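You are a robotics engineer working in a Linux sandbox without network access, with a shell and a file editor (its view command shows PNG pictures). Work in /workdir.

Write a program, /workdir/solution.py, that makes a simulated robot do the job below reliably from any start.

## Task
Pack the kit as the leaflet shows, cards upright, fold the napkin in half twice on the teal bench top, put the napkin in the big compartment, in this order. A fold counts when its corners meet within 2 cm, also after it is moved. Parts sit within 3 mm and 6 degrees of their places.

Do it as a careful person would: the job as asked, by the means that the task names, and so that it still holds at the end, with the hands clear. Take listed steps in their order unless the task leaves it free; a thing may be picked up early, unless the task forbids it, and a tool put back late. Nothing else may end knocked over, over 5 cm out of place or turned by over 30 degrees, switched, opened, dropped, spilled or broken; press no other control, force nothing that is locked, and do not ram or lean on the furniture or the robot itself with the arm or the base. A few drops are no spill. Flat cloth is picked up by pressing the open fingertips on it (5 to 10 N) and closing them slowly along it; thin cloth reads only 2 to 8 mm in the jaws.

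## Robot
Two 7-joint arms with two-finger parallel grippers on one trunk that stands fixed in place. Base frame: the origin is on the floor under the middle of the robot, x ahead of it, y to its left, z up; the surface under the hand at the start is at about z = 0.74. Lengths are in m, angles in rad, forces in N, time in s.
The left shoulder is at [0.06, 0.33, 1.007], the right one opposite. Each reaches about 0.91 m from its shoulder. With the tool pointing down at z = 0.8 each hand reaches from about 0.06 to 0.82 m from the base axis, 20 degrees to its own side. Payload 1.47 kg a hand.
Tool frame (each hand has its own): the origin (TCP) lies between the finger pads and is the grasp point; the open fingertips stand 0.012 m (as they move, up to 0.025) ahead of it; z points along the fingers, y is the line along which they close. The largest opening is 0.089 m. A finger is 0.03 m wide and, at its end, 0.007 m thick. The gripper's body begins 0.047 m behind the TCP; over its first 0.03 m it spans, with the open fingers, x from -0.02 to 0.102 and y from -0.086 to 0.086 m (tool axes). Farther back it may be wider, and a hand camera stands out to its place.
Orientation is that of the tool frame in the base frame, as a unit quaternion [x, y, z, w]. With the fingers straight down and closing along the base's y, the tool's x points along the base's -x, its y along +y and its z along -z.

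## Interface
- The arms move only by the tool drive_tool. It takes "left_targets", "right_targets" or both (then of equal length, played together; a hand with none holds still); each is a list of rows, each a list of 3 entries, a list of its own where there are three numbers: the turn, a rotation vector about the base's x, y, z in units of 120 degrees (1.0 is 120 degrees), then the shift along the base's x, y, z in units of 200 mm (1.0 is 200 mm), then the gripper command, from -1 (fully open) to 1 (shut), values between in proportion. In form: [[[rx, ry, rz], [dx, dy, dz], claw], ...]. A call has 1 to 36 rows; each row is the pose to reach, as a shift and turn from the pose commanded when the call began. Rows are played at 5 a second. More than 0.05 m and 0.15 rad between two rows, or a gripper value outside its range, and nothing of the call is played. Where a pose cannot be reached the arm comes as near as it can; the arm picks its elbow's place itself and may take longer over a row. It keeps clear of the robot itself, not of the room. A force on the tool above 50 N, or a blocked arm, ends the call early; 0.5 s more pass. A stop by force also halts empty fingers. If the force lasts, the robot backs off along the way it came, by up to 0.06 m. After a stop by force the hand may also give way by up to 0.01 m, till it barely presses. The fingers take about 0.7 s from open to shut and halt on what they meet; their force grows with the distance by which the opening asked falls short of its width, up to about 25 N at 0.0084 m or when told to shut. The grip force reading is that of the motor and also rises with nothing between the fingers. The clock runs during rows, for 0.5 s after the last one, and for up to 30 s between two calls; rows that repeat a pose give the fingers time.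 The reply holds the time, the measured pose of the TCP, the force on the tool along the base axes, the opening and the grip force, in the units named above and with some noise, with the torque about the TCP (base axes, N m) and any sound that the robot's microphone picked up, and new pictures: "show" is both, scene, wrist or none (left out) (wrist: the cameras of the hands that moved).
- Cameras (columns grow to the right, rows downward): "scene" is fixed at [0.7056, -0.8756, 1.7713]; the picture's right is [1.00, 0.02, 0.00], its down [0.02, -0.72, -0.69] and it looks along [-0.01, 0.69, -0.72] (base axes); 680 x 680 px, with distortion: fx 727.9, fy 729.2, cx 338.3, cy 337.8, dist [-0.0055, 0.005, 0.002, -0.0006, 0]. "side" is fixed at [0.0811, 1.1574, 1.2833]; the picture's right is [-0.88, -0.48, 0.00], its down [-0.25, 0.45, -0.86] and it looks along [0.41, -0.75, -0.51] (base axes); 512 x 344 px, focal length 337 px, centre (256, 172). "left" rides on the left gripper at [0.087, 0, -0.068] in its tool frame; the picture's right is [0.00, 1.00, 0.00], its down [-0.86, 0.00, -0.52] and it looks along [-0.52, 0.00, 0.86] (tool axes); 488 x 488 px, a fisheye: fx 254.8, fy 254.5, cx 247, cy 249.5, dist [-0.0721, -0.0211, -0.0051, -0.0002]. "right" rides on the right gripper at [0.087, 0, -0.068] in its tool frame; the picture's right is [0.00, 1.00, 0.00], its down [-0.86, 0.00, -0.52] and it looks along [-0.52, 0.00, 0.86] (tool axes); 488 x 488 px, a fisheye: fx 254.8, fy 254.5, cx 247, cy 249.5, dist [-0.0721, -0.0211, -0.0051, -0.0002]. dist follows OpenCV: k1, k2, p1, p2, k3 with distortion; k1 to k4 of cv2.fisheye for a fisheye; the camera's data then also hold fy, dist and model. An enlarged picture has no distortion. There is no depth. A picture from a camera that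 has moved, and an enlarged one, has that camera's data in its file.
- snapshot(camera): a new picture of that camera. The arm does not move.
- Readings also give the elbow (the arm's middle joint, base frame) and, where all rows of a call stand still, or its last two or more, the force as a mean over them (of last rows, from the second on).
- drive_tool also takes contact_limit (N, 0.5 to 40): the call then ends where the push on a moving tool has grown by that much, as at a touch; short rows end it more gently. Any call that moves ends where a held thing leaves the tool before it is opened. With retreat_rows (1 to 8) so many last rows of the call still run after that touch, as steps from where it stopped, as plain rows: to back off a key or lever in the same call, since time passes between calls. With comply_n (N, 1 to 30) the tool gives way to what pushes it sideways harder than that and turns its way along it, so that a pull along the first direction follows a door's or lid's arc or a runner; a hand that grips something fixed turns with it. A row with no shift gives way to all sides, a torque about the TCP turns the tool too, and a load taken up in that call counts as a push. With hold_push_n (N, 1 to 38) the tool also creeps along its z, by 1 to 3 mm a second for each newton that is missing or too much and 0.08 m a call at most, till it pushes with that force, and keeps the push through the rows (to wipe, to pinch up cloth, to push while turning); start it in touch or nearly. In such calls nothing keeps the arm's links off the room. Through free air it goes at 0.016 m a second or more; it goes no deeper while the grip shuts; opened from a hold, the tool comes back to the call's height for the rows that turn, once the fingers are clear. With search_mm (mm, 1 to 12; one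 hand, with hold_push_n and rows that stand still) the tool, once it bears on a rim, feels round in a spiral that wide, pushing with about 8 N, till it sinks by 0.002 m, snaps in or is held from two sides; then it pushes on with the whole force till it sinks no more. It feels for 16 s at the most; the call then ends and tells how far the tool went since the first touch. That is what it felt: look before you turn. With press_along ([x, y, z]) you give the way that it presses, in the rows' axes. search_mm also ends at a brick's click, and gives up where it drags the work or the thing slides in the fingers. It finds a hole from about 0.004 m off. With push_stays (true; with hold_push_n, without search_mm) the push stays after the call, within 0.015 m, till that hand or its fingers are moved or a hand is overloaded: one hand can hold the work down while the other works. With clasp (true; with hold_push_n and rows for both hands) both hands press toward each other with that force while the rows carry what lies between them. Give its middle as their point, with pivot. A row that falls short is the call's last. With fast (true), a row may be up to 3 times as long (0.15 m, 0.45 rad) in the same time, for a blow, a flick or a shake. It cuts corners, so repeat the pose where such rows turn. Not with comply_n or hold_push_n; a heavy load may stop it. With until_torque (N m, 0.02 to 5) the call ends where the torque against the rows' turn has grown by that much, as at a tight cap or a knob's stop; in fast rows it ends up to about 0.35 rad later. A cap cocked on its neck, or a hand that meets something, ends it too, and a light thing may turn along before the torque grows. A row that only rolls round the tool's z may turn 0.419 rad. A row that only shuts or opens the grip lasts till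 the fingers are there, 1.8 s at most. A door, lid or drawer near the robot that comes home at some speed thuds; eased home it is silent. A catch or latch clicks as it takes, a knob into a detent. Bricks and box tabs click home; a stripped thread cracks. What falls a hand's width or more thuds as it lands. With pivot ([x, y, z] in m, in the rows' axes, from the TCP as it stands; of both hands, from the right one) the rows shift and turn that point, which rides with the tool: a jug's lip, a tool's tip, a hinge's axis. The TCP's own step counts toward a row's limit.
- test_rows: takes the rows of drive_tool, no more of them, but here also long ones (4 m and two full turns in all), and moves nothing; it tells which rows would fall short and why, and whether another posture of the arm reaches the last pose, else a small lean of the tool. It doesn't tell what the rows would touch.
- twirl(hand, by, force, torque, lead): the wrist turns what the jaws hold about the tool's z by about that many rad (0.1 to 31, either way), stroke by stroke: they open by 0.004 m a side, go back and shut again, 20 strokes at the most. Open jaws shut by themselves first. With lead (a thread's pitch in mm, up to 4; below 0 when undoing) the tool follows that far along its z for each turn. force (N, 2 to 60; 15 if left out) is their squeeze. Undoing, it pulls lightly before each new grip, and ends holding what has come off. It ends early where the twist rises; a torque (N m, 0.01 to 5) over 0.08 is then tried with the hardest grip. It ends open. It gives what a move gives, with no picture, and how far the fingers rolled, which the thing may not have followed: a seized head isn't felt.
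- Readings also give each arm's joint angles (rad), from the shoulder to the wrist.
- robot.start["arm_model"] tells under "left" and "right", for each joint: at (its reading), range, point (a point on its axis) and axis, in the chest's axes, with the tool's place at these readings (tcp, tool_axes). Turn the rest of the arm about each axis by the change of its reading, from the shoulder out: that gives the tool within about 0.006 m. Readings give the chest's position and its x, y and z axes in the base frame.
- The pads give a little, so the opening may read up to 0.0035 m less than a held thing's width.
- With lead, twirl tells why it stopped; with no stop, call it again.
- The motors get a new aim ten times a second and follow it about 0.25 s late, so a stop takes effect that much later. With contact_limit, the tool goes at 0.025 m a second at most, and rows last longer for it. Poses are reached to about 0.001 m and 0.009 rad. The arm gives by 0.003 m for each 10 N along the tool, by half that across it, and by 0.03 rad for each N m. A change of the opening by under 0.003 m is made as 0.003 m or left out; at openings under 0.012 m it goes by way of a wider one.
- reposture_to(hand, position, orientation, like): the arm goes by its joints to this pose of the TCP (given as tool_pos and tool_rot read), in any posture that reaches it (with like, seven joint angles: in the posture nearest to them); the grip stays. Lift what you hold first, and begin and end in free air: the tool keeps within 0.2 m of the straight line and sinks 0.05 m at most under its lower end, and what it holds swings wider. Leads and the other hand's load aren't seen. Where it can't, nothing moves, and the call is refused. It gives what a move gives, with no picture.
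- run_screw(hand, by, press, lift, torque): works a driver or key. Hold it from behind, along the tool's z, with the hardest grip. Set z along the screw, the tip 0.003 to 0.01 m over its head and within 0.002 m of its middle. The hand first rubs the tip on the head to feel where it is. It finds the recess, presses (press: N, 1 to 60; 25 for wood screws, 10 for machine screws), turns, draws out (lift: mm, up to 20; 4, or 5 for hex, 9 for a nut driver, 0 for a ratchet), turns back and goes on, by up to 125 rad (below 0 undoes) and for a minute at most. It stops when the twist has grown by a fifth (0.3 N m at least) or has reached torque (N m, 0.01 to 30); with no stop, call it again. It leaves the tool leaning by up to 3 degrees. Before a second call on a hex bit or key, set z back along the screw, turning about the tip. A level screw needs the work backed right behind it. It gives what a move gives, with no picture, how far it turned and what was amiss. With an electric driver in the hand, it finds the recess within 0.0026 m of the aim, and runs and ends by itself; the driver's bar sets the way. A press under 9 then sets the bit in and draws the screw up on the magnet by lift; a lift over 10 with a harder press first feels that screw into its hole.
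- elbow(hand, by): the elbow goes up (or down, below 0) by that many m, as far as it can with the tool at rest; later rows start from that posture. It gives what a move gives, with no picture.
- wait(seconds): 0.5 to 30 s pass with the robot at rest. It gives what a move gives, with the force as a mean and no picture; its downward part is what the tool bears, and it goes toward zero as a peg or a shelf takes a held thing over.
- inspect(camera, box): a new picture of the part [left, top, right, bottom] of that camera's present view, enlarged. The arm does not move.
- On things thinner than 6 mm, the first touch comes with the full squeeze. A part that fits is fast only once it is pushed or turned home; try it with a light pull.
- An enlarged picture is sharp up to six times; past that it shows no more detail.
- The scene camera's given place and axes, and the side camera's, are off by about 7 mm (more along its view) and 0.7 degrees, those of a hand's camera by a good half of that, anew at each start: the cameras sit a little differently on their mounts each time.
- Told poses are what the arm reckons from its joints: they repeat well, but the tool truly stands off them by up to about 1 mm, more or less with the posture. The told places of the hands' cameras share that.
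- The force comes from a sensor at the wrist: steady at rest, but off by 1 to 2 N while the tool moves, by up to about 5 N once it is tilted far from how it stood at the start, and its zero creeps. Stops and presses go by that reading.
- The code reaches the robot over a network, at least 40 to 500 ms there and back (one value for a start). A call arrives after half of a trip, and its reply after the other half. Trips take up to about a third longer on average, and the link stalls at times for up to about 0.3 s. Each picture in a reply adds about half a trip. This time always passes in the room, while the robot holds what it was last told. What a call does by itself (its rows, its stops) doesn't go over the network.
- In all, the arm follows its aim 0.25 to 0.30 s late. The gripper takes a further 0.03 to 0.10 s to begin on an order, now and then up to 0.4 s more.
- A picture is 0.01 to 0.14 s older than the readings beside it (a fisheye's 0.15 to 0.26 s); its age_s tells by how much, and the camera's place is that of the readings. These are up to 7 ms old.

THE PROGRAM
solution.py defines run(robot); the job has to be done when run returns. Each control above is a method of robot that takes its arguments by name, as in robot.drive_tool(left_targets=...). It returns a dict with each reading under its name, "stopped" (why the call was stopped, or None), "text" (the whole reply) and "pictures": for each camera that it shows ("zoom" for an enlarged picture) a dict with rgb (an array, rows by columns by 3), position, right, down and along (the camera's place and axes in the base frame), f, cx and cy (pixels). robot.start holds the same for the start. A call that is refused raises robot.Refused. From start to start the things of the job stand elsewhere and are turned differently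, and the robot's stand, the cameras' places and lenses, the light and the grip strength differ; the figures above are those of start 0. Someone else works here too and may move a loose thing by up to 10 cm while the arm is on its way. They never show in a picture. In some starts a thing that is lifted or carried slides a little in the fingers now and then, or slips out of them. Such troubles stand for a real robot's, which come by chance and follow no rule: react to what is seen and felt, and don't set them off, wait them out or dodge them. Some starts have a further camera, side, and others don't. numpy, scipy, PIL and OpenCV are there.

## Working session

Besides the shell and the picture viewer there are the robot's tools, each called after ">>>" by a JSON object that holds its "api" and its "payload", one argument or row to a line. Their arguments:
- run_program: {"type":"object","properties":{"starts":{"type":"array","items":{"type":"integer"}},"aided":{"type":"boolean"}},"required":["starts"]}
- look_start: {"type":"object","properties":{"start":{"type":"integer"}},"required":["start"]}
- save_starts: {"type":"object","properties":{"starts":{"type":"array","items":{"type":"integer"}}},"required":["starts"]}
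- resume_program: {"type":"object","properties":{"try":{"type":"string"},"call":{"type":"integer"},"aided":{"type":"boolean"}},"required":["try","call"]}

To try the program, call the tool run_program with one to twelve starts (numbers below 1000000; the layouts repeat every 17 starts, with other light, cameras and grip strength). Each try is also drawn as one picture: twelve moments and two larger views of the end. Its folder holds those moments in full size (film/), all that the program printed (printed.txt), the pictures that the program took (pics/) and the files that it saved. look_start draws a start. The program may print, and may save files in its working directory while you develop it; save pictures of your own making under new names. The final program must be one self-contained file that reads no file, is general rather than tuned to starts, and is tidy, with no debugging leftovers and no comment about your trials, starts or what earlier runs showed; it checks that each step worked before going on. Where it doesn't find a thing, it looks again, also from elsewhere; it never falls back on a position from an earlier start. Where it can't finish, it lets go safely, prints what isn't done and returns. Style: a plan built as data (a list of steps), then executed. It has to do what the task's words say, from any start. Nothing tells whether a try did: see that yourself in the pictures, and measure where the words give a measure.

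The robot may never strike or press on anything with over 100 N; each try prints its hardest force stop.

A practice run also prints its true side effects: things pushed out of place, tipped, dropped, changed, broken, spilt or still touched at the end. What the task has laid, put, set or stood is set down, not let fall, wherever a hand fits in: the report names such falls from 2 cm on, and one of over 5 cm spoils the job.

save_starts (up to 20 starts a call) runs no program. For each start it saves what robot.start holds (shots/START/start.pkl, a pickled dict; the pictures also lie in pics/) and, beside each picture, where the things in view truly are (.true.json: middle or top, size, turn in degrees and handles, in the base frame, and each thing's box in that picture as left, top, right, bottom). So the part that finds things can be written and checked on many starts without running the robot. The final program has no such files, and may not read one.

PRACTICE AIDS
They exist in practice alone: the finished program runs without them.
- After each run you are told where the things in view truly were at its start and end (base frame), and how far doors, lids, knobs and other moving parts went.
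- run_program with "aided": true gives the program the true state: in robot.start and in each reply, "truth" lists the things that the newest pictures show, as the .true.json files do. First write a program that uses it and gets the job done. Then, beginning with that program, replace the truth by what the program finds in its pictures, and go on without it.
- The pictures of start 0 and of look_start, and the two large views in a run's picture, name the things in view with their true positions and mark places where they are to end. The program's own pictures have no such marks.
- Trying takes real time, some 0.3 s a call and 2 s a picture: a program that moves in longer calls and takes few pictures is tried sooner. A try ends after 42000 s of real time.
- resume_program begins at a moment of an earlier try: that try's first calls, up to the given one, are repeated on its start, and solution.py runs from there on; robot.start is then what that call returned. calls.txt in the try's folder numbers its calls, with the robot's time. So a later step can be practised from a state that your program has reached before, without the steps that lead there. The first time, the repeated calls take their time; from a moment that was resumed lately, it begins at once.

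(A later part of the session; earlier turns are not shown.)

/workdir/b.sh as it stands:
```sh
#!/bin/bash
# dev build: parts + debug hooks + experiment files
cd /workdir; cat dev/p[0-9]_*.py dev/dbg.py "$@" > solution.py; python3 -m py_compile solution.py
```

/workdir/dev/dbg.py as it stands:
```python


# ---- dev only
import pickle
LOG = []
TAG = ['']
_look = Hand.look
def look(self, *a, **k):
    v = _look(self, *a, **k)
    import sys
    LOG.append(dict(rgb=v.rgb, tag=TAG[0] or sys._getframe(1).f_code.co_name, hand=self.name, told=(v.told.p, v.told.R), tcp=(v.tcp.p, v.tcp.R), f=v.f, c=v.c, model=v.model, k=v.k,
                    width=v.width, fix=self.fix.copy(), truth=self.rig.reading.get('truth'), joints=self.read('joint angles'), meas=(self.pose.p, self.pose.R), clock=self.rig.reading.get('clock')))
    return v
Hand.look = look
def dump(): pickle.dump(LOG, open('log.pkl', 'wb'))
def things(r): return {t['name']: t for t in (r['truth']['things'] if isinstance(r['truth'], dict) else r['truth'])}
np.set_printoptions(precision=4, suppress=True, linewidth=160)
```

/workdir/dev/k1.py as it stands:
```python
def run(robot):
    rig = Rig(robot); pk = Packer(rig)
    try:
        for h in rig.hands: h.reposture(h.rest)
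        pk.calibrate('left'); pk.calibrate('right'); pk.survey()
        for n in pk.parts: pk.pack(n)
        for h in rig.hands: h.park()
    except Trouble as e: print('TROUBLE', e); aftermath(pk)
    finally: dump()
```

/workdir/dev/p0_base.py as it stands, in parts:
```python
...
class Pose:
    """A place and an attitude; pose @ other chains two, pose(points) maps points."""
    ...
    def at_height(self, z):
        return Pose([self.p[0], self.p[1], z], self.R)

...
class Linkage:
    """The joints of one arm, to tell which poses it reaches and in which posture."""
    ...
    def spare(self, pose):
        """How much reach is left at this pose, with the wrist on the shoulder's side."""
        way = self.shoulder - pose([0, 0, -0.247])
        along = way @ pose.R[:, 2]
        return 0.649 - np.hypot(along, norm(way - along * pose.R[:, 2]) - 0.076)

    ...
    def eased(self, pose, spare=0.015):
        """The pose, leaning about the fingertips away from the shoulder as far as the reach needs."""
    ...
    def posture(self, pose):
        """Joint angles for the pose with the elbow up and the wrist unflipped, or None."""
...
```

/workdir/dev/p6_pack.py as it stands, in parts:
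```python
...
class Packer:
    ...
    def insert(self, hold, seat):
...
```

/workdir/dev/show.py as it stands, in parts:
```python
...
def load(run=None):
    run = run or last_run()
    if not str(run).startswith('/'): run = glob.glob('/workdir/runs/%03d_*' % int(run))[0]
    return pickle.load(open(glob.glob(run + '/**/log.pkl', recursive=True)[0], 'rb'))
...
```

```bash
cd /workdir && cat dev/p7_napkin.py dev/p8_fold.py dev/e6.py dev/e8.py dev/cal.py dev/res.py dev/lib.py dev/show.py
```

```text
# ---------------------------------------------------------------- the napkin

class Cloth:
    """The napkin's outline on the bench."""

    def __init__(self, outline):
        self.outline = outline
        middle, _, angle = cv2.minAreaRect((outline[:, :2] / MM).astype(np.float32))
        self.frame = upright([middle[0] * MM, middle[1] * MM, BENCH], rad(angle))

    def facing(self, angle):
        """Its frame, with x along the side nearest to this heading."""
        return upright(self.frame.p, angle + wrap(self.frame.yaw - angle, np.pi / 2))

    def corners(self, angle):
        """Its corners in that frame's order: back right, front right, front left, back left."""
        local = self.facing(angle).inv()(self.outline)
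        return np.array([self.outline[np.argsort(local @ [x, y, 0])[-2:]].mean(0)
                         for x, y in ((-1, -1), (1, -1), (1, 1), (-1, 1))])

    def sides(self, angle):
        """The lengths of its two sides along the heading, and of the two across it."""
        points = self.corners(angle)
        return norm(points - np.roll(points, -1, 0), axis=1)[[0, 2, 1, 3]].reshape(2, 2)

    def line(self, angle, share, inset):
        """Two points inset from its edges on a line along the heading, at this share of its width from the right."""
        points = self.corners(angle)
        back, front = points[:2] + share * (points[:1:-1] - points[:2])
        frame = upright((back + front) / 2, bearing(front - back))
        x, y, _ = frame.inv()(self.outline).T
        near = (abs(y) < 0.015) & (abs(x) > 0.35 * norm(front - back))
        ends = [np.median(x[near & (x * side > 0)]) if (near & (x * side > 0)).any()
                else side * norm(front - back) / 2 for side in (-1, 1)]
        return frame([[ends[0] + inset, 0, 0], [ends[1] - inset, 0, 0]])


def find_cloth(view, height=0.002):
    """The outline of the red and white check in one picture, or None."""
    def disc(cells):
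        return cv2.getStructuringElement(cv2.MORPH_ELLIPSE, (cells, cells))

    chart = Chart([view], view.eye.p - 0.5, view.eye.p + 0.5, 0.0015)
    (tone, seen), = chart.seen(height)
    plain = seen & (tone[..., 1] > -0.13)
    red = cv2.morphologyEx((plain & (tone[..., 0] > 0.6)).astype(np.uint8), cv2.MORPH_OPEN, disc(3))
    check = cv2.morphologyEx(cv2.morphologyEx(red, cv2.MORPH_CLOSE, disc(25)), cv2.MORPH_OPEN, disc(25))
    if not check.any():
        return None
    white = np.percentile(tone[..., 0][check > 0], 10)
    cloth = (plain & (tone[..., 0] > 0.6 * white)).astype(np.uint8) & cv2.dilate(check, disc(45)) & cv2.dilate(red, disc(33))
    cloth = cv2.morphologyEx(cv2.morphologyEx(cloth, cv2.MORPH_CLOSE, disc(3)), cv2.MORPH_OPEN, np.ones((3, 3)))
    cells = max(cv2.findContours(cloth, cv2.RETR_EXTERNAL, cv2.CHAIN_APPROX_NONE)[0], key=cv2.contourArea)
    return Cloth(chart.grid[cells[:, 0, 1], cells[:, 0, 0]]) if cv2.contourArea(cells) * chart.cell ** 2 > 0.008 else None


INSET = 0.02        # from a cloth's edge to the middle of the fingertips
LEAN = rad(4)       # hands that work back to back lean this much toward each other


def see_napkin(rig, near, height=0.4):
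    """Looks down on the napkin, first over the given point and then round it."""
    hand = rig.left
    rig.right.go(rig.right.rest)
    hand.grip(OPEN)
    spots = [near + np.array(shift) for shift in ([0, 0, 0], [0, 0.15, 0], [-0.15, -0.15, 0], [0.1, 0, 0])]
    for _ in range(7):
        spot = np.clip(spots.pop(0), [0.36, -0.3, BENCH], [0.68, 0.65, BENCH])
        hand.go(overhead(spot, 0, height), hold=3)
        view = hand.look()
        cloth = find_cloth(view)
        if cloth:
            pixels = view.project(cloth.outline)
            if view.inside(pixels, 12).all() and not sample(cv2.dilate(gripper_mask(view), np.ones((9, 9))), pixels).any():
                return cloth
            spots.insert(0, cloth.frame.p)
            height = min(0.48, height + 0.03)
        if not spots:
            break
    raise Trouble('the napkin is not to be seen whole')


def press_and_slide(rig, hands, start, end, force, shift=np.zeros(3)):
    """Presses the fingertips on the cloth and slowly changes the opening, while the hands move by the shift."""
    shares = np.concatenate([np.zeros(7), np.linspace(0, 1, 2 + int(abs(end - start) / 0.006))[1:], np.ones(4 * (end == 0))])
    claws = [claw_for(start + share * (end - start)) for share in shares]
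    stopped = rig.play({hand: [hand.pose + share * shift for share in shares] for hand in hands}, {hand: claws for hand in hands},
                       hold_push_n=force, press_along=[0, 0, -1])
    print('slide', stopped, [(h.name, h.width, float(h.read('contact_force')[2]), float(h.read('finger_force'))) for h in hands])
    probe(rig, 'slid')
    for h in hands: h.look(h.pose(corners([-.02, -.025, .0], [.03, .025, .04])))


def pinch(rig, grips, opening, layers, aside=None, shift=np.zeros(3)):
    """Presses each hand's open fingertips on the cloth and closes them; tells if they caught it.

    A pleat that stands stiffly between the pads lets its inner layers slip, so it is gathered anew a little aside.
    """
    hands, force = list(grips), 7.5 if layers == 1 else 10
    poses = {hand: tips_at(point + (0.003 + 0.0015 * layers) * UP, yaw, tilt, opening) for hand, (point, yaw, tilt) in grips.items()}
    middle = np.mean([pose.p for pose in poses.values()], 0)
    apart = {hand: (pose.p - middle) * max(0, 0.1 / (norm(pose.p - middle) + 1e-9) - 1) for hand, pose in poses.items()}
    rig.grip(hands, opening)
    rig.go({hand: pose + (0.07 * UP + apart[hand]) for hand, pose in poses.items()})
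    rig.move({hand: [pose + 0.02 * UP, pose] for hand, pose in poses.items()}, pace=0.025)
    press_and_slide(rig, hands, opening, 0, force, shift)
    for _ in range(0):
        for hand in hands:
            if hand.width > 0.0035 + 0.001 * layers and hand.read('finger_force') > 12:
                pose = hand.pose
                hand.play([pose + 0.002 * UP] * 2 + [pose + 0.008 * UP] * 2 + [pose + (0.008 * UP + 0.006 * aside)] * 2
                          + [pose + (0.004 * UP + 0.006 * aside)], [claw_for(width) for width in [0.015] * 4 + [0.027] * 3])
                press_and_slide(rig, [hand], 0.027, 0, force)
    return all(hand.width > 0.001 for hand in hands)


def let_go(rig, hands, way, wipe=0.025, opening=0.04):
    """Opens the fingers ahead, wipes the pleat over with the finger behind it, and lifts the hands."""
    steps = [(share * opening, 0.0) for share in (0.3, 0.6, 1, 1)] + [(opening, share) for share in (0.3, 0.6, 1)]
    paths = {hand: [hand.pose + (width / 2 * (way + abs(hand.pose.R[2, 1]) * UP) + share * (wipe * way + 0.008 * UP))
                    for width, share in steps] for hand in hands}
    rig.play(paths, {hand: [claw_for(width) for width, _ in steps] for hand in hands})
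    rig.move({hand: [hand.arm.eased(hand.pose + 0.1 * UP)] for hand in hands})


def pair_frame(rig):
    """A frame between the fingertips of both hands, with x from the right to the left one."""
    right, left = (hand.pose([0, 0, fingertip(0)]) for hand in (rig.right, rig.left))
    return upright((right + left) / 2, bearing(left - right))


def pull_taut(rig):
    """Draws the hands apart till the cloth between them pulls."""
    way = pair_frame(rig).R[:, 0]
    for step in [0.012] + [0.002] * 7:
        rig.move({hand: [hand.arm.eased(hand.pose + step * hand.side * way)] for hand in rig.hands}, hold=2)
        pull = -(rig.left.read('contact_force') - rig.right.read('contact_force')) @ way / 2
        print('taut', round(norm(rig.left.pose.p - rig.right.pose.p), 4), round(pull, 2), rig.left.width, rig.right.width)
        if pull > 1.5:
            break


def hang_and_lay(rig, length, end, way, lift=0.02, run=0.04, taut=False, rolls=(0.0, 0.0)):
    """Lifts the pinched cloth till it hangs, and draws it out flat along the way till the hands are at the end.

    The hands lean along the way by the rolls: by the first while the cloth hangs, by the second at the end.
    """
    def rolled(frame, angle):
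        return Pose(frame.p, turn(angle * np.cross(UP, way)) @ frame.R)

    rig.move({hand: [hand.arm.eased(hand.pose + 0.03 * UP)] for hand in rig.hands}, pace=0.02)
    if taut:
        pull_taut(rig)
    frame = pair_frame(rig)
    grips = {hand: frame.inv() @ hand.pose for hand in rig.hands}
    top = end.p[2] + length + lift
    touch = rolled(end, rolls[0]) + ((length - 0.016) * (UP - way) - run * way)
    begin = touch + (0.02 * UP - 0.02 * way)
    end = rolled(end, rolls[1]) + 0.007 * np.sin(rolls[1]) * UP
    print('hang', rig.carry(grips, between(frame, [frame.at_height(top), begin.at_height(top)], 0.03) + [begin.at_height(top)] * 2))
    probe(rig, 'hang'); rig.left.look(rig.left.pose(corners([-.02, -.03, .0], [.03, .03, .1]))); print([(h.width, float(h.read('finger_force'))) for h in rig.hands])
    stopped = rig.carry(grips, between(begin.at_height(top), [begin, touch, end + (0.016 * UP - 0.02 * way), end], 0.02))
    assert not stopped, stopped
    probe(rig, 'laid')


def wall_line(box):
    """The y of the box's left side at its widest."""
    return box([[-0.18, 0.118, 0], [0.18, 0.118, 0]])[:, 1].max()


def first_grips(rig, cloth):
    right, left = cloth.line(np.pi / 2, 0.5, INSET)
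    yaw = bearing(left - right)
    return {rig.right: (right, yaw, LEAN), rig.left: (left, yaw, 0.0)}


def draw_napkin_near(rig, box, cloth):
    """Slides the napkin toward the robot till the right hand reaches the middle of its edge."""
    if rig.right.arm.spare(tips_at(*first_grips(rig, cloth)[rig.right], 0)) > 0.012:
        return cloth
    point, far = cloth.line(0, 0.5, INSET)
    hand = rig.left
    if pinch(rig, {hand: (point, bearing(far - point), 0.0)}, 0.036, 1):
        end = tips_at([0.32, wall_line(box) + 0.17, BENCH + 0.006], 0.0, 0.0, 0)
        hand.move(hand.pose + 0.005 * UP, end, pace=0.02)
    let_go(rig, [hand], np.zeros(3))
    return see_napkin(rig, hand.pose.p + [0.14, 0, 0])


def fold_first(rig, box, cloth):
    grips = first_grips(rig, cloth)
    across, along = cloth.sides(np.pi / 2)[::-1]
    assert pinch(rig, grips, 0.036, 1)
    strip = upright([0.43, wall_line(box) + 0.14, BENCH + 0.005], rad(30))
    way = -strip.R[:, 1]
    hang_and_lay(rig, across.mean() / 2, strip + across.mean() / 4 * way, way, taut=True, rolls=(rad(22), rad(10)))
    let_go(rig, rig.hands, way)
    return see_napkin(rig, strip.p)


def back_to_back(rig, right, left):
    yaw = bearing(left - right)
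    return {rig.right: (right, yaw + np.pi, -LEAN), rig.left: (left, yaw, -LEAN)}


def fold_second(rig, box, cloth):
    length = cloth.sides(rad(115))[1].mean() / 2
    assert pinch(rig, back_to_back(rig, *cloth.line(rad(115), 0.5 - SHIFT / 2 / length, INSET)), 0.054, 2, cloth.facing(rad(25)).R[:, 0])
    square = upright([0.42, wall_line(box) + 0.135, BENCH + 0.006], rad(105))
    way = square.R[:, 1]
    hang_and_lay(rig, length, square + length / 2 * way, way, rolls=(rad(10), rad(30)))
    let_go(rig, rig.hands, way)
    return see_napkin(rig, square.p, 0.32)


def stow_napkin(rig, box, cloth):
    length, tab, opening = cloth.sides(rad(115))[1].mean(), TAB, OPENING
    pinch(rig, back_to_back(rig, *cloth.line(rad(115), 1 - tab / length, INSET)), opening, 4, cloth.facing(rad(25)).R[:, 0])
    hanging, way = length - tab - opening / 2, -box.R[:, 0]
    end = upright(box(BAY + [length / 2 - hanging + HIGH, 0, 0.008 + HIGH]), box.yaw + np.pi / 2 + rad(3))
    hang_and_lay(rig, hanging + 0.005 - HIGH, end, way, lift=0.08, run=0.01)
    let_go(rig, rig.hands, way, 0.01, 0.06)
SHIFT, TAB, OPENING, HIGH = 0.0, 0.038, 0.056, 0.015
def run(robot):
    rig = Rig(robot); L, R = rig.left, rig.right
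    for k in rig.hands: k.reposture(k.rest)
    box = calib(L)
    try:
        cloth = see_napkin(rig, box([0, 0.36, 0]))
        for step in (draw_napkin_near, fold_first, fold_second, stow_napkin):
            cloth = step(rig, box, cloth); own(rig, step.__name__)
            if cloth: print((cloth.sides(0) * 1000).round().ravel(), rig.reading['clock'])
        R.go(R.rest); L.go(overhead(box(BAY), -0.4, 0.3), hold=3); L.look(); own(rig, 'end')
    finally: dump()
def run(robot):
    rig = resumed(robot); L, R = rig.left, rig.right; L.fix = np.array([-0.0582, 0.8308, -4.7095, 3.5468, -2.5983, 0.7815]) / 1000
    box = upright([0.646, 0.064, BENCH], rad(1))
    try:
        cloth = find_cloth(L.look())
        for step in (fold_second, stow_napkin):
            cloth = step(rig, box, cloth); own(rig, step.__name__)
            if cloth: print((cloth.sides(0) * 1000).round().ravel(), rig.reading['clock'])
        R.go(R.rest); L.go(overhead(box(BAY), -0.4, 0.3), hold=3); L.look(); own(rig, 'end')
    finally: dump()
def calib(h):
    h.go(viewpoint([0.58, 0.15 * h.side, BENCH], -0.3 * h.side, rad(20), 0.45), hold=2); box = find_box(h.look())
    az = h.arm.azimuth(box.p); V = []
    for yaw, tilt, dist, du in ((0, 31, .36, -.04), (-45, 15, .3, -0.05), (45, 15, .3, -0.05), (0, 45, .3, 0.08), (0, 20, .22, -0.02)):
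        h.move(viewpoint(box([du, 0, 0.02]), az + rad(yaw), rad(tilt), dist), hold=2); V.append(h.look(box(corners([-.18, -.12, .02], [.18, .12, .03]))))
    h.grip(0.06); v = h.look(h.pose(corners([-.015, -.04, -.01], [.015, .04, .025])))
    h.fix, box, met = solve_mount(V, v, box); print(h.name, h.fix * 1000, met)
    h.go(h.rest); del LOG[-7:]; return box
def shot(rig, cam='scene', tag=None):
    try: r = rig.note(rig.robot.snapshot(camera=cam)); LOG.append(dict(rgb=r['pictures'][cam]['rgb'], tag=tag or cam))
    except rig.robot.Refused: pass
def own(rig, tag):
    if 'truth' in rig.reading and 'napkin' in things(rig.reading):
        t = things(rig.reading)['napkin']; print(tag, (np.array(t['own_corners']) * 1000).round().astype(int).tolist(), t['lies_open'])
def probe(rig, tag):
    if tag == 'hang': shot(rig, 'side', tag)
    own(rig, tag)

START0 = {'stopped': None, 'clock': 0.0, 'left_tool_pos': [0.483, 0.2813, 1.0037], 'left_tool_rot': [-0.001, 1.0, 0.0, 0.0], 'left_contact_force': [0.0, 0.0, 0.0], 'left_wrist_torque': [0.0, 0.0, 0.0], 'left_gripper_width': 0.0887, 'left_finger_force': 0.0, 'left_joint angles': [1.356, -0.407, -1.084, 2.1, -0.377, 1.262, -2.712], 'left_elbow': [0.085, 0.4309, 1.2859], 'right_tool_pos': [0.4727, -0.6407, 1.0144], 'right_tool_rot': [-0.001, 1.0, -0.001, -0.001], 'right_contact_force': [0.0, 0.0, 0.0], 'right_wrist_torque': [0.0, 0.0, 0.0], 'right_gripper_width': 0.0887, 'right_finger_force': 0.0, 'right_joint angles': [-0.599, 0.131, -0.051, 1.745, 0.005, 1.265, 2.491], 'right_elbow': [0.133, -0.3829, 1.291], 'chest position': [-0.0, 0.0, 1.0071], 'chest axes': [[1.0, 0.0004, 0.0], [-0.0004, 1.0, 0.0], [0.0, 0.0, 1.0]], 'pictures': {'left': {'position': [0.3976, 0.2801, 1.0717], 'right': [-0.0011, 1.0, 0.0005], 'down': [0.8564,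 0.0006, 0.5162], 'along': [0.5162, 0.0009, -0.8564], 'f': 254.8, 'cx': 247.0, 'cy': 249.5, 'fy': 254.5, 'dist': [-0.0721, -0.0211, -0.0051, -0.0002], 'model': 'fisheye', 'age_s': 0.23, 'rgb': None}, 'right': {'position': [0.3866, -0.6411, 1.0828], 'right': [-0.0019, 1.0, -0.0015], 'down': [0.857, 0.0024, 0.5152], 'along': [0.5152, -0.0002, -0.857], 'f': 254.8, 'cx': 247.0, 'cy': 249.5, 'fy': 254.5, 'dist': [-0.0721, -0.0211, -0.0051, -0.0002], 'model': 'fisheye', 'age_s': 0.183, 'rgb': None}}, 'arm_model': {'left': {'at': [1.35664, -0.40719, -1.08367, 2.09981, -0.37664, 1.2624, -2.71242], 'range': [[-3.05433, 3.05433], [-2.02458, 2.05949], [-3.05433, 3.05433], [-0.05236, 3.15905], [-3.05433, 3.05433], [-1.65806, 3.10669], [-3.05433, 3.05433]], 'point': [[0.06, 0.33, 0.0], [0.06, 0.33, 0.0], [0.0353, 0.4434, 0.269], [0.0855, 0.4312, 0.2788], [0.414, 0.3124, 0.2435], [0.414, 0.3124, 0.2435], [0.4832, 0.2809, 0.1466]], 'axis': [[0.0, 0.0, -1.0], [0.9772, 0.2125, 0.0], [0.0842, -0.3871, -0.9182], [0.285, 0.8923, -0.35], [-0.8668, 0.3959, 0.3034], [0.4156, 0.9096, 0.0005], [-0.0003, -0.0004, 1.0]], 'slides': [False, False, False, False, False, False, False], 'tcp': [0.4832, 0.281, -0.0032], 'tool_axes': [[-1.0, -0.0006, -0.0003], [-0.0006, 1.0, 0.0004], [0.0003, 0.0004, -1.0]]}, 'right': {'at': [-0.59812, 0.1316, -0.05009, 1.74585, 0.00454, 1.26449, 2.49058], 'range': [[-3.05433, 3.05433], [-2.02458, 2.05949], [-3.05433, 3.05433], [-0.05236, 3.15905], [-3.05433, 3.05433], [-1.65806, 3.10669], [-3.05433, 3.05433]], 'point': [[0.06, -0.33, 0.0], [0.06, -0.33, 0.0], [0.0918, -0.3516, 0.2905], [0.1332, -0.3831, 0.2836], [0.4121, -0.5944, 0.2542], [0.4121, -0.5944, 0.2542], [0.4725, -0.6405, 0.1572]], 'axis': [[0.0, 0.0, 1.0], [0.5632, 0.8264, 0.0], [0.1084, -0.0739, 0.9914], [0.6035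, 0.7973, -0.0066], [0.759, -0.577, -0.3016], [0.6046, 0.7965, -0.0022], [-0.0014, -0.0017, -1.0]], 'slides': [False, False, False, False, False, False, False], 'tcp': [0.4723, -0.6408, 0.0074], 'tool_axes': [[-1.0, -0.0017, 0.0014], [-0.0017, 1.0, -0.0017], [-0.0014, -0.0017, -1.0]]}}}
def resumed(robot):
    now = dict(robot.start); robot.start = START0; rig = Rig(robot); rig.note(now)
    for h in rig.hands:
        h.lens.rgb = np.zeros((488, 488, 3), np.uint8); h.claw = claw_for(h.width) if h.width > 0.012 else 1.0
    return rig
import sys, glob, pickle, time, json
sys.path.insert(0, '/workdir/dev')
from show import *
for _f in sorted(glob.glob('/workdir/dev/p[0-9]_*.py')): exec(compile(open(_f).read(), _f, 'exec'))
np.set_printoptions(precision=2, suppress=True, linewidth=170)
def mkview(l, fix=None):
    R = l['told'][1]
    v = View(dict(rgb=l['rgb'], position=l['told'][0], right=R[:, 0], down=R[:, 1], along=R[:, 2], f=l['f'][0], fy=l['f'][1], cx=l['c'][0] + .5, cy=l['c'][1] + .5, model=l['model'], dist=l['k']), None, Pose(*l['tcp']), l['width'])
    v.eye = v.told.nudged(l['fix'] if fix is None else fix); v.l = l
    return v
def truth(start, cam='scene'):
    T = {}
    for f in glob.glob(f'/workdir/shots/{start % 17}/pics/*.true.json'):
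        T.update({t['name']: t for t in json.load(open(f))['things']})
    return T
def tbox(T): return upright([*T['gift box']['centre'][:2], BENCH], rad(T['gift box']['yaw'] + 90))
def draw(view, rows, eye, mask=None, reach=0.001, k=2):
    im = cv2.resize(view.rgb, None, fx=k, fy=k, interpolation=cv2.INTER_CUBIC)
    mask = np.zeros(view.rgb.shape[:2], np.uint8) if mask is None else mask
    m = cv2.resize(mask, None, fx=k, fy=k); im[(m > 0) & (cv2.erode(m, np.ones((3, 3))) == 0)] = (0, 255, 255)
    P, px, n, w, sc = trace(view, rows, eye, mask, reach)
    for p in view.project(P, eye): cv2.circle(im, tuple(np.round((p + .5) * k - .5).astype(int)), 2, (0, 255, 0), -1)
    for p in px[w > 0.2]: cv2.circle(im, tuple(np.round((p + .5) * k - .5).astype(int)), 1, (255, 0, 0), -1)
    return im
TN={'divider':'box divider','garlic bulb':'garlic bulb','salt pot':'salt pot','vinegar bottle':'vinegar bottle','tamper':'wooden tamper','dill jar':'dill seed jar','mustard jar':'mustard seed jar','chilli jar':'chilli flake jar','peppercorn jar':'peppercorn jar','gift card':'gift card','price ticket':'kit price ticket'}
import sys, pickle, glob, cv2, numpy as np
def last_run(k=-1): return sorted(glob.glob('/workdir/runs/*'))[k]
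def load(run=None):
    run = run or last_run()
    if not str(run).startswith('/'): run = glob.glob('/workdir/runs/%03d_*' % int(run))[0]
    return pickle.load(open(glob.glob(run + '/**/log.pkl', recursive=True)[0], 'rb'))
def mont(ims, cols, out='/tmp/m1.png', size=488, labels=None):
    rows = (len(ims) + cols - 1) // cols
    M = np.zeros((rows * size, cols * size, 3), np.uint8)
    for k, i in enumerate(ims):
        if i.ndim == 2: i = np.dstack([i] * 3)
        s = size / max(i.shape[:2]); i = cv2.resize(np.ascontiguousarray(i.astype(np.uint8)), None, fx=s, fy=s, interpolation=cv2.INTER_AREA if s < 1 else cv2.INTER_CUBIC)[:size, :size].copy()
        if labels: cv2.putText(i, str(labels[k]), (4, 16), 0, 0.55, (255, 0, 255), 2)
        M[k // cols * size:k // cols * size + i.shape[0], k % cols * size:k % cols * size + i.shape[1]] = i
    cv2.imwrite(out, M[..., ::-1])
if __name__ == '__main__':
    L = load(sys.argv[1] if len(sys.argv) > 1 and sys.argv[1] != '-' else None)
    idx = eval(sys.argv[2]) if len(sys.argv) > 2 else range(len(L))
    idx = [i for i in idx if i < len(L)]
    cols = int(sys.argv[3]) if len(sys.argv) > 3 else 4
    size = int(sys.argv[4]) if len(sys.argv) > 4 else 488
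    mont([L[i]['rgb'] for i in idx], cols, size=size, labels=[f"{i} {L[i]['tag']}" for i in idx])
```

```bash
cd /workdir && ./b.sh dev/pk.py dev/k1.py && echo built; ls runs | tail -5
```

```text
built
036_start11
036_start12
036_start6
036_start7
036_start8
```

>>> {"api": "run_program", "payload": {
  "starts": [0,6,8,13],
  "aided": true
}}

```text
start 0: the program ran to its end; ended at 264 s after 161 calls; force stops 0; side effects: pk salt is still touched; picture: runs/037_start0/film.png
truly, at the start (base frame, m): gift box middle [0.646, 0.064, 0.758], turned -89.0 degrees; dill seed jar middle [0.852, -0.324, 0.773], turned 113.0 degrees; mustard seed jar middle [0.646, -0.213, 0.773], turned -30.0 degrees; chilli flake jar middle [0.744, -0.319, 0.773], turned -59.0 degrees; peppercorn jar middle [0.513, -0.295, 0.773], turned 111.0 degrees; garlic bulb middle [0.748, -0.182, 0.766], turned 120.0 degrees; salt pot middle [0.579, -0.267, 0.769], turned -10.0 degrees; vinegar bottle middle [0.74, -0.253, 0.793], turned 151.0 degrees; wooden tamper middle [0.379, -0.115, 0.785], turned -33.0 degrees; box divider middle [0.63, -0.123, 0.767], turned 0.0 degrees; gift card middle [0.8, -0.122, 0.773], turned 0.0 degrees; kit price ticket middle [0.899, -0.119, 0.769], turned -76.0 degrees; napkin middle [0.617, 0.405, 0.742], its own corners [[0.417, 0.49, 0.741], [0.532, 0.207, 0.741], [0.819, 0.317, 0.741], [0.699, 0.609, 0.741]], 93% lying open; teal bench top top [0.663, 0.19, 0.74], turned -90.0 degrees; big compartment top [0.59, 0.063, 0.746], turned -89.0 degrees; cup tread middle [0.538, -0.71, 0.746], turned -90.0 degrees
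truly, at the end (base frame, m): gift box middle [0.646, 0.064, 0.758], turned -89.0 degrees; dill seed jar middle [0.852, -0.324, 0.773], turned 113.0 degrees; mustard seed jar middle [0.646, -0.213, 0.773], turned -30.0 degrees; chilli flake jar middle [0.744, -0.319, 0.773], turned -59.0 degrees; peppercorn jar middle [0.513, -0.295, 0.773], turned 111.0 degrees; garlic bulb middle [0.788, 0.146, 0.772], turned 119.0 degrees; salt pot middle [0.781, 0.067, 0.815], turned -28.0 degrees; vinegar bottle middle [0.74, -0.253, 0.793], turned 151.0 degrees; wooden tamper middle [0.379, -0.115, 0.785], turned -33.0 degrees; box divider middle [0.701, 0.064, 0.769], turned -89.0 degrees; gift card middle [0.8, -0.122, 0.773], turned 0.0 degrees; kit price ticket middle [0.899, -0.119, 0.769], turned -76.0 degrees; napkin middle [0.617, 0.405, 0.742], its own corners [[0.417, 0.49, 0.741], [0.532, 0.207, 0.741], [0.819, 0.317, 0.741], [0.699, 0.609, 0.741]], 93% lying open; teal bench top top [0.663, 0.19, 0.74], turned -90.0 degrees; big compartment top [0.59, 0.063, 0.746], turned -89.0 degrees; divider rack middle [0.685, -0.123, 0.748], turned 0.0 degrees
TROUBLE the salt pot does not go into its seat

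start 6: the program ran to its end; ended at 535 s after 253 calls; force stops 0; side effects: none; picture: runs/037_start6/film.png
truly, at the start (base frame, m): gift box middle [0.583, -0.058, 0.758], turned -88.0 degrees; dill seed jar middle [0.415, -0.346, 0.773], turned 85.0 degrees; mustard seed jar middle [0.558, -0.281, 0.773], turned 135.0 degrees; chilli flake jar middle [0.852, -0.201, 0.773], turned -104.0 degrees; peppercorn jar middle [0.643, -0.349, 0.773], turned 100.0 degrees; garlic bulb middle [0.716, -0.377, 0.766], turned 59.0 degrees; salt pot middle [0.292, -0.299, 0.769], turned -120.0 degrees; vinegar bottle middle [0.54, -0.346, 0.793], turned -172.0 degrees; wooden tamper middle [0.341, -0.135, 0.785], turned 136.0 degrees; box divider middle [0.584, -0.217, 0.767], turned 0.0 degrees; gift card middle [0.754, -0.216, 0.773], turned 0.0 degrees; kit price ticket middle [0.841, -0.297, 0.769], turned -97.0 degrees; napkin middle [0.631, 0.345, 0.742], its own corners [[0.456, 0.475, 0.741], [0.501, 0.172, 0.741], [0.806, 0.211, 0.741], [0.759, 0.523, 0.741]], 92% lying open; teal bench top top [0.613, 0.09, 0.74], turned -90.0 degrees; big compartment top [0.527, -0.06, 0.746], turned -88.0 degrees; divider rack middle [0.639, -0.217, 0.748], turned 0.0 degrees
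truly, at the end (base frame, m): gift box middle [0.583, -0.057, 0.758], turned -88.0 degrees; dill seed jar middle [0.668, 0.026, 0.779], turned 117.0 degrees; mustard seed jar middle [0.671, -0.027, 0.779], turned 147.0 degrees; chilli flake jar middle [0.671, -0.08, 0.779], turned -72.0 degrees; peppercorn jar middle [0.674, -0.133, 0.779], turned 122.0 degrees; garlic bulb middle [0.723, 0.027, 0.772], turned 62.0 degrees; salt pot middle [0.726, -0.025, 0.775], turned -78.0 degrees; vinegar bottle middle [0.727, -0.079, 0.799], turned -149.0 degrees; wooden tamper middle [0.729, -0.133, 0.791], turned 89.0 degrees; box divider middle [0.637, -0.055, 0.769], turned 92.0 degrees; gift card middle [0.41, -0.027, 0.773], turned 92.0 degrees; kit price ticket middle [0.412, -0.121, 0.769], turned -88.0 degrees; napkin middle [0.631, 0.345, 0.742], its own corners [[0.456, 0.475, 0.741], [0.501, 0.172, 0.741], [0.806, 0.211, 0.741], [0.759, 0.523, 0.741]], 92% lying open; teal bench top top [0.613, 0.09, 0.74], turned -90.0 degrees; big compartment top [0.527, -0.06, 0.746], turned -88.0 degrees; cup tread middle [0.488, -0.81, 0.746], turned -90.0 degrees

start 8: the program ran to its end; ended at 449 s after 254 calls; force stops 0; side effects: none; picture: runs/037_start8/film.png
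truly, at the start (base frame, m): gift box middle [0.64, -0.07, 0.758], turned -89.0 degrees; dill seed jar middle [0.586, -0.343, 0.773], turned -137.0 degrees; mustard seed jar middle [0.695, -0.336, 0.773], turned -77.0 degrees; chilli flake jar middle [0.517, -0.428, 0.773], turned 149.0 degrees; peppercorn jar middle [0.58, -0.509, 0.773], turned 19.0 degrees; garlic bulb middle [0.849, -0.426, 0.766], turned -35.0 degrees; salt pot middle [0.871, -0.324, 0.769], turned -84.0 degrees; vinegar bottle middle [0.4, -0.348, 0.793], turned -82.0 degrees; wooden tamper middle [0.448, -0.475, 0.785], turned 58.0 degrees; box divider middle [0.522, -0.263, 0.767], turned -5.0 degrees; gift card middle [0.691, -0.277, 0.773], turned -5.0 degrees; kit price ticket middle [0.741, -0.407, 0.769], turned -68.0 degrees; napkin middle [0.591, 0.266, 0.742], its own corners [[0.431, 0.414, 0.741], [0.444, 0.108, 0.741], [0.751, 0.115, 0.741], [0.738, 0.429, 0.741]], 93% lying open; teal bench top top [0.613, 0.04, 0.74], turned -90.0 degrees; big compartment top [0.584, -0.071, 0.746], turned -89.0 degrees; divider rack middle [0.577, -0.268, 0.748], turned -5.0 degrees
truly, at the end (base frame, m): gift box middle [0.64, -0.07, 0.758], turned -89.0 degrees; dill seed jar middle [0.727, 0.012, 0.779], turned -116.0 degrees; mustard seed jar middle [0.727, -0.041, 0.779], turned -77.0 degrees; chilli flake jar middle [0.729, -0.095, 0.779], turned 179.0 degrees; peppercorn jar middle [0.73, -0.146, 0.779], turned 49.0 degrees; garlic bulb middle [0.782, 0.012, 0.772], turned -25.0 degrees; salt pot middle [0.783, -0.04, 0.775], turned -63.0 degrees; vinegar bottle middle [0.785, -0.093, 0.799], turned -81.0 degrees; wooden tamper middle [0.785, -0.147, 0.791], turned 90.0 degrees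; box divider middle [0.695, -0.069, 0.769], turned 91.0 degrees; gift card middle [0.468, -0.036, 0.773], turned 91.0 degrees; kit price ticket middle [0.466, -0.131, 0.769], turned -89.0 degrees; napkin middle [0.591, 0.266, 0.742], its own corners [[0.431, 0.414, 0.741], [0.444, 0.108, 0.741], [0.751, 0.115, 0.741], [0.738, 0.429, 0.741]], 93% lying open; teal bench top top [0.613, 0.04, 0.74], turned -90.0 degrees; big compartment top [0.584, -0.071, 0.746], turned -89.0 degrees; cup tread middle [0.488, -0.86, 0.746], turned -90.0 degrees

start 13: the program ran to its end; ended at 526 s after 264 calls; force stops 0; side effects: none; picture: runs/037_start13/film.png
truly, at the start (base frame, m): gift box middle [0.539, -0.045, 0.758], turned -94.0 degrees; dill seed jar middle [0.846, -0.418, 0.773], turned -64.0 degrees; mustard seed jar middle [0.859, -0.278, 0.773], turned 66.0 degrees; chilli flake jar middle [0.42, -0.447, 0.773], turned 81.0 degrees; peppercorn jar middle [0.653, -0.426, 0.773], turned 119.0 degrees; garlic bulb middle [0.432, -0.336, 0.766], turned 50.0 degrees; salt pot middle [0.341, -0.279, 0.769], turned -44.0 degrees; vinegar bottle middle [0.591, -0.415, 0.793], turned -179.0 degrees; wooden tamper middle [0.747, -0.411, 0.785], turned 158.0 degrees; box divider middle [0.546, -0.238, 0.767], turned 6.0 degrees; gift card middle [0.715, -0.22, 0.773], turned 6.0 degrees; kit price ticket middle [0.669, -0.351, 0.769], turned -52.0 degrees; napkin middle [0.547, 0.282, 0.742], its own corners [[0.361, 0.395, 0.741], [0.434, 0.098, 0.741], [0.734, 0.166, 0.741], [0.658, 0.471, 0.741]], 92% lying open; teal bench top top [0.613, 0.09, 0.74], turned -90.0 degrees; big compartment top [0.483, -0.041, 0.746], turned -94.0 degrees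; cup tread middle [0.488, -0.81, 0.746], turned -90.0 degrees
truly, at the end (base frame, m): gift box middle [0.54, -0.044, 0.758], turned -93.0 degrees; dill seed jar middle [0.633, 0.03, 0.779], turned -42.0 degrees; mustard seed jar middle [0.63, -0.023, 0.779], turned 73.0 degrees; chilli flake jar middle [0.627, -0.075, 0.779], turned 107.0 degrees; peppercorn jar middle [0.624, -0.129, 0.779], turned 146.0 degrees; garlic bulb middle [0.689, 0.025, 0.772], turned 103.0 degrees; salt pot middle [0.685, -0.027, 0.775], turned -7.0 degrees; vinegar bottle middle [0.681, -0.08, 0.799], turned -143.0 degrees; wooden tamper middle [0.679, -0.132, 0.791], turned -165.0 degrees; box divider middle [0.595, -0.048, 0.769], turned 87.0 degrees; gift card middle [0.371, 0.002, 0.773], turned 87.0 degrees; kit price ticket middle [0.363, -0.091, 0.769], turned -94.0 degrees; napkin middle [0.547, 0.282, 0.742], its own corners [[0.361, 0.395, 0.741], [0.434, 0.098, 0.741], [0.734, 0.166, 0.741], [0.658, 0.471, 0.741]], 92% lying open; teal bench top top [0.613, 0.09, 0.74], turned -90.0 degrees; big compartment top [0.484, -0.041, 0.746], turned -93.0 degrees; cup tread middle [0.488, -0.81, 0.746], turned -90.0 degrees
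```

```bash
cd /workdir && tail -32 runs/037_start0/said.txt; ls runs/037_start0; grep -h -E "UNWIND|NO GRIP|tamp|tap" runs/037_start{6,8,13}/said.txt
```

```text
 22 garlic bulb left 15.00 2.43 True
 23  pre None [-1.0,0.9,0.0] -0.0000 0.81
 24  grip 0.0003 [-0.6,0.0,-0.2] 0.72
 25  held True [0.0,-0.0,0.0] [-0.4,-0.0,-0.1] (np.float64(0.84),)
 26  box [-1.2,-0.4,-0.4,0.0,-0.0,-0.2] 1.00 115
 26   true-believed [0.8,-0.0,1.1] tilt 0
 26  lower 3 [0.2] [0.5,-0.5]
 27  sits [0.8,0.2,0.0] 0.78
 27 salt pot right 40.00 1.36 True
 28  pre None [-0.9,-0.2,0.0] -0.0000 1.00
 29  grip -0.0005 [0.6,0.2,-0.3] 1.00
 29  UNWIND right False [175.0,-84.0,-87.0,62.0,-111.0,63.0,41.0] [175.0,-84.0,-87.0,62.0,-111.0,63.0,41.0]
 30  held True [-0.0,-0.0,0.1] [-0.0,-0.5,-0.0] (np.float64(1.0),)
 31  box [1.9,-1.0,1.3,0.0,-0.1,0.8] 0.85 102
 31   true-believed [-0.0,0.3,-0.5] tilt 0
 31  lower 0 [16.6,16.7,16.7,16.7,16.7] [-19.8,-15.3]
 32  held True [-0.0,0.0,0.1] [-0.0,-0.5,-0.0] (np.float64(1.0),)
 33  box [-0.1,0.2,0.2,0.0,-0.0,0.1] 0.87 108
 33   true-believed [0.5,-0.3,-1.2] tilt 0
 33  lower 0 [19.4,19.5,19.5,19.5,19.5] [-19.0,-16.3]
 34  held True [-0.0,-0.0,-0.0] [-0.0,-0.5,-0.0] (np.float64(1.0),)
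 35  box [-0.2,0.0,0.5,0.0,-0.0,0.6] 0.85 108
 35   true-believed [-0.6,0.3,-0.8] tilt 0
 35  lower 0 [18.9,19.1,19.0,19.0,19.0] [-18.2,-18.3]
 36  held True [-0.0,-0.0,0.0] [-0.0,-0.5,-0.0] (np.float64(1.0),)
 37  box [-0.1,0.1,0.5,0.0,-0.0,0.6] 0.87 107
 37   true-believed [-0.0,0.8,0.3] tilt 0
 37  lower 0 [16.7,16.6,16.6,16.6,16.6] [-17.7,-20.3]
 38  held True [-0.0,-0.0,0.0] [-0.0,-0.5,-0.0] (np.float64(1.0),)
 39  box [0.1,0.0,0.3,0.0,-0.0,-0.5] 0.90 106
 39   true-believed [0.1,0.3,-0.3] tilt 0
 39  lower 0 [19.6,19.2,19.3,19.3,19.3] [-17.2,-20.8]
calls.txt
film
film.png
log.pkl
pics
printed.txt
said.txt
solution.py
 14  UNWIND right True [-4.0,-63.0,3.0,157.0,3.0,76.0,-3.0] [0.0,-63.0,0.0,157.0,0.0,76.0,0.0]
 20  tap True 1.15
 35 tamper left 35.00 3.23 True
 35  UNWIND left True [-27.0,-45.0,80.0,123.0,35.0,40.0,20.0] [59.0,-3.0,6.0,123.0,-38.0,41.0,71.0]
 62  tap True 1.10
 67  tap True 1.30
 14  UNWIND right True [-10.0,-64.0,4.0,157.0,5.0,76.0,-8.0] [-3.0,-63.0,0.0,157.0,0.0,76.0,-3.0]
 20  tap True 0.75
 30  UNWIND left True [-76.0,-50.0,123.0,74.0,22.0,41.0,29.0] [80.0,37.0,-17.0,74.0,-22.0,40.0,52.0]
 35 tamper right 15.00 3.20 True
 62  tap True 0.95
 67  tap True 0.92
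 14  UNWIND right True [-16.0,-66.0,13.0,157.0,14.0,78.0,-12.0] [4.0,-63.0,0.0,157.0,-0.0,76.0,4.0]
 20  tap True 1.12
 37 tamper right 20.00 0.05 True
 64  tap True 1.22
 69  tap True 1.19
```

View /workdir/runs/037_start0/film.png

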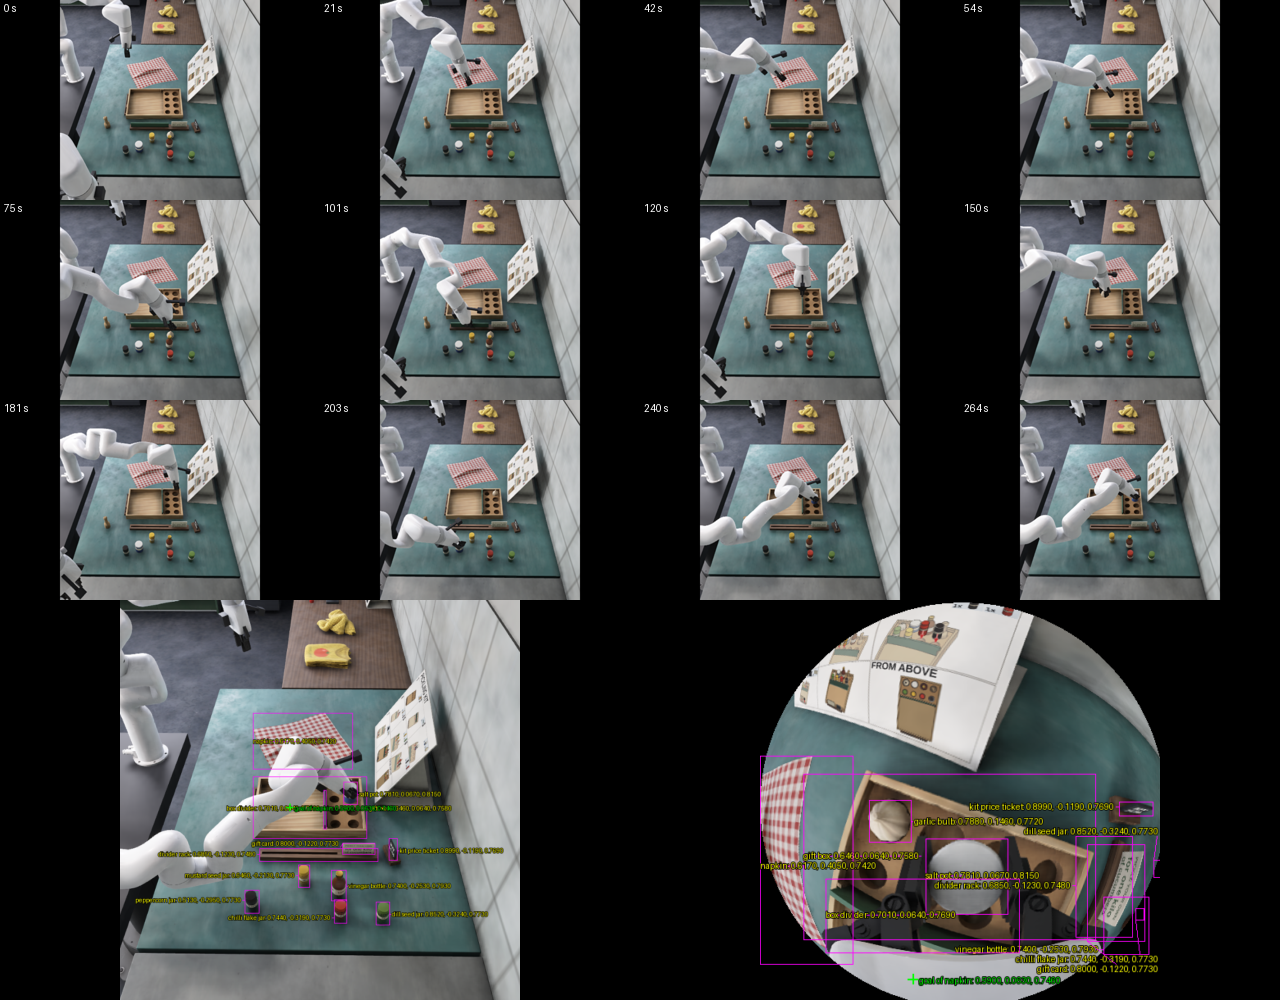

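```bash
cd /workdir && python3 -c "
import sys; sys.path.insert(0,'dev')
from lib import *
L=load('/workdir/runs/037_start0')
for i,l in enumerate(L[:33]):
    if 'joints' in l: print(i,l['tag'],l['hand'],np.degrees(l['joints']).round(),l['meas'][0].round(3), round(np.degrees(Pose(*l['meas']).yaw)), round(np.degrees(np.arccos(-l['meas'][1][2,2]))))
"; grep -n -i -E "repost|refus" runs/037_start0/calls.txt | cut -c1-400
```

```text
0 seek_box left [-5.  8. 32. 95. -8. 58. 12.] [0.61 0.09 1.09] -17 20
1 calibrate left [ -6.  -3.  32. 123.   0.  28.   2.] [0.57 0.08 1.02] -24 31
2 calibrate left [ -7.  23.  36.  96.  -4.  53. -41.] [0.6  0.05 0.96] -70 15
3 calibrate left [ 16.  21.  15.  95. -20.  57.  60.] [0.61 0.07 0.96] 20 15
4 calibrate left [ -1.  16.  17. 124. -34.  -5.  25.] [0.65 0.1  0.94] -24 45
5 calibrate left [ -4.  23.  31. 112. -24.  30.  17.] [0.61 0.07 0.88] -25 20
6 calibrate left [ -4.  23.  31. 112. -24.  30.  17.] [0.61 0.07 0.88] -25 20
7 seek_box right [-5.  9. 32. 95. -9. 58. 12.] [ 0.61 -0.09  1.09] 17 20
8 calibrate right [  2.  12.  36. 109. -14.  31.  12.] [0.57 0.04 1.02] 34 31
9 calibrate right [ 22.  36.  24.  74. -28.  66.  62.] [0.61 0.05 0.96] -11 15
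10 calibrate right [  2.  42.  48.  76. -23.  63. -32.] [0.6  0.07 0.96] 79 15
11 calibrate right [  9.  25.  19. 111. -30.   1.  19.] [0.65 0.01 0.94] 33 45
12 calibrate right [ 12.  33.  27.  96. -24.  35.  17.] [0.61 0.05 0.88] 34 20
13 calibrate right [ 12.  33.  27.  96. -24.  35.  16.] [0.61 0.05 0.88] 34 20
14 survey right [ 28. -54.   4. 157.  -2.  68.  31.] [ 0.29 -0.21  0.99] 0 10
15 survey right [ 19. -27. -12. 145. -11.  45.  14.] [ 0.46 -0.3   0.98] 0 17
16 survey right [ 24.   4.  -2. 119. -14.  36.  32.] [ 0.59 -0.14  0.97] 0 23
17 survey right [12. 25. -4. 96. -6. 29. 13.] [ 0.75 -0.24  0.97] 0 31
18 approach left [ 20.  54.  37.  68. -52.  58.  67.] [ 0.63 -0.12  0.85] 0 20
19 sight_box left [-17.  65.  65.  67. -41.  66. -53.] [0.7  0.06 0.87] -89 20
20 approach right [ 11.  55.  -0.  56.   5.  66. -61.] [ 0.75 -0.18  0.83] 70 5
21 look right [ 11.  59.   0.  60.   5.  58. -62.] [ 0.75 -0.18  0.78] 70 5
22 approach left [-102.  -39.  122.  110.   52.   42.  -36.] [0.59 0.06 0.84] -29 15
23 look left [-107.  -45.  129.  109.   60.   37.  -41.] [0.59 0.06 0.78] -29 15
24 look left [-140.  -68.  124.   55.   53.   63.   -3.] [0.79 0.14 0.85] 1 15
25 sight_box left [-140.  -68.  124.   55.   53.   63.   -3.] [0.79 0.14 0.85] 1 15
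26 sits left [-140.  -68.  123.   54.   53.   65.   -3.] [0.79 0.14 0.85] 1 14
27 approach right [ 110.  -30. -107.  142.   20.   -1.  -67.] [ 0.58 -0.27  0.85] 40 40
28 look right [ 120.  -39. -118.  141.   17.  -10.  -70.] [ 0.58 -0.27  0.79] 40 40
29 look right [ 175.  -84.  -87.   62. -111.   63.   41.] [0.77 0.07 0.93] 22 40
30 sight_box right [ 175.  -84.  -87.   62. -111.   63.   41.] [0.77 0.07 0.93] 22 40
31 look right [ 175.  -92.  -89.   62. -118.   58.   43.] [0.77 0.07 0.84] 22 40
32 sight_box right [ 175.  -92.  -89.   62. -118.   58.   43.] [0.77 0.07 0.84] 22 40
1:1 3.8 s reposture_to
2:2 7.6 s reposture_to
37:37 64.8 s reposture_to
```

```bash
cd /workdir && cat > /tmp/t1.py <<'E'
import sys; sys.path.insert(0,'dev')
from lib import *
st=pickle.load(open('shots/0/start.pkl','rb'))
chest=Pose(st['chest position'], np.array(st['chest axes']).T)
arm=Linkage(st['arm_model']['right'],chest)
L=load('/workdir/runs/037_start0')
p=Pose(*L[29]['meas'])+np.array([0.019,0.016,0])
for z in (0.85,0.9,0.95,1.01):
    h=arm.eased(p.at_height(z)); j=arm.posture(h)
    print(z,arm.spare(h),None if j is None else np.degrees(j).round())
E
python3 /tmp/t1.py; sed -n 100,135p runs/037_start0/calls.txt | cut -c1-200
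```

```text
0.85 0.025026203478246023 [33. 64. -6. 55. -4. 22. 13.]
0.9 0.024320465882487263 [33. 60. -5. 54. -4. 26. 13.]
0.95 0.01963786832596448 [33. 57. -5. 51. -4. 32. 12.]
1.01 0.016936971355026365 [32. 54. -4. 49. -4. 36. 12.]
100 196.8 s drive_tool
101 198.3 s drive_tool
102 203.2 s drive_tool
103 203.3 s inspect
104 204.7 s drive_tool
105 207.7 s drive_tool
106 209.2 s drive_tool
107 209.3 s inspect
108 210.7 s drive_tool
109 215.2 s drive_tool
110 216.3 s drive_tool
111 217.3 s drive_tool
112 217.4 s inspect
113 217.6 s inspect
114 218.6 s drive_tool
115 224.1 s drive_tool
116 225.0 s drive_tool
117 225.8 s drive_tool
118 226.7 s drive_tool
119 227.6 s drive_tool
120 228.9 s drive_tool
121 229.0 s inspect
122 229.2 s inspect
123 230.2 s drive_tool
124 231.9 s drive_tool
125 232.8 s drive_tool
126 233.7 s drive_tool
127 234.6 s drive_tool
128 235.6 s drive_tool
129 236.9 s drive_tool
130 237.1 s inspect
131 237.3 s inspect
132 238.4 s drive_tool
133 240.3 s drive_tool
134 241.2 s drive_tool
135 242.0 s drive_tool
```

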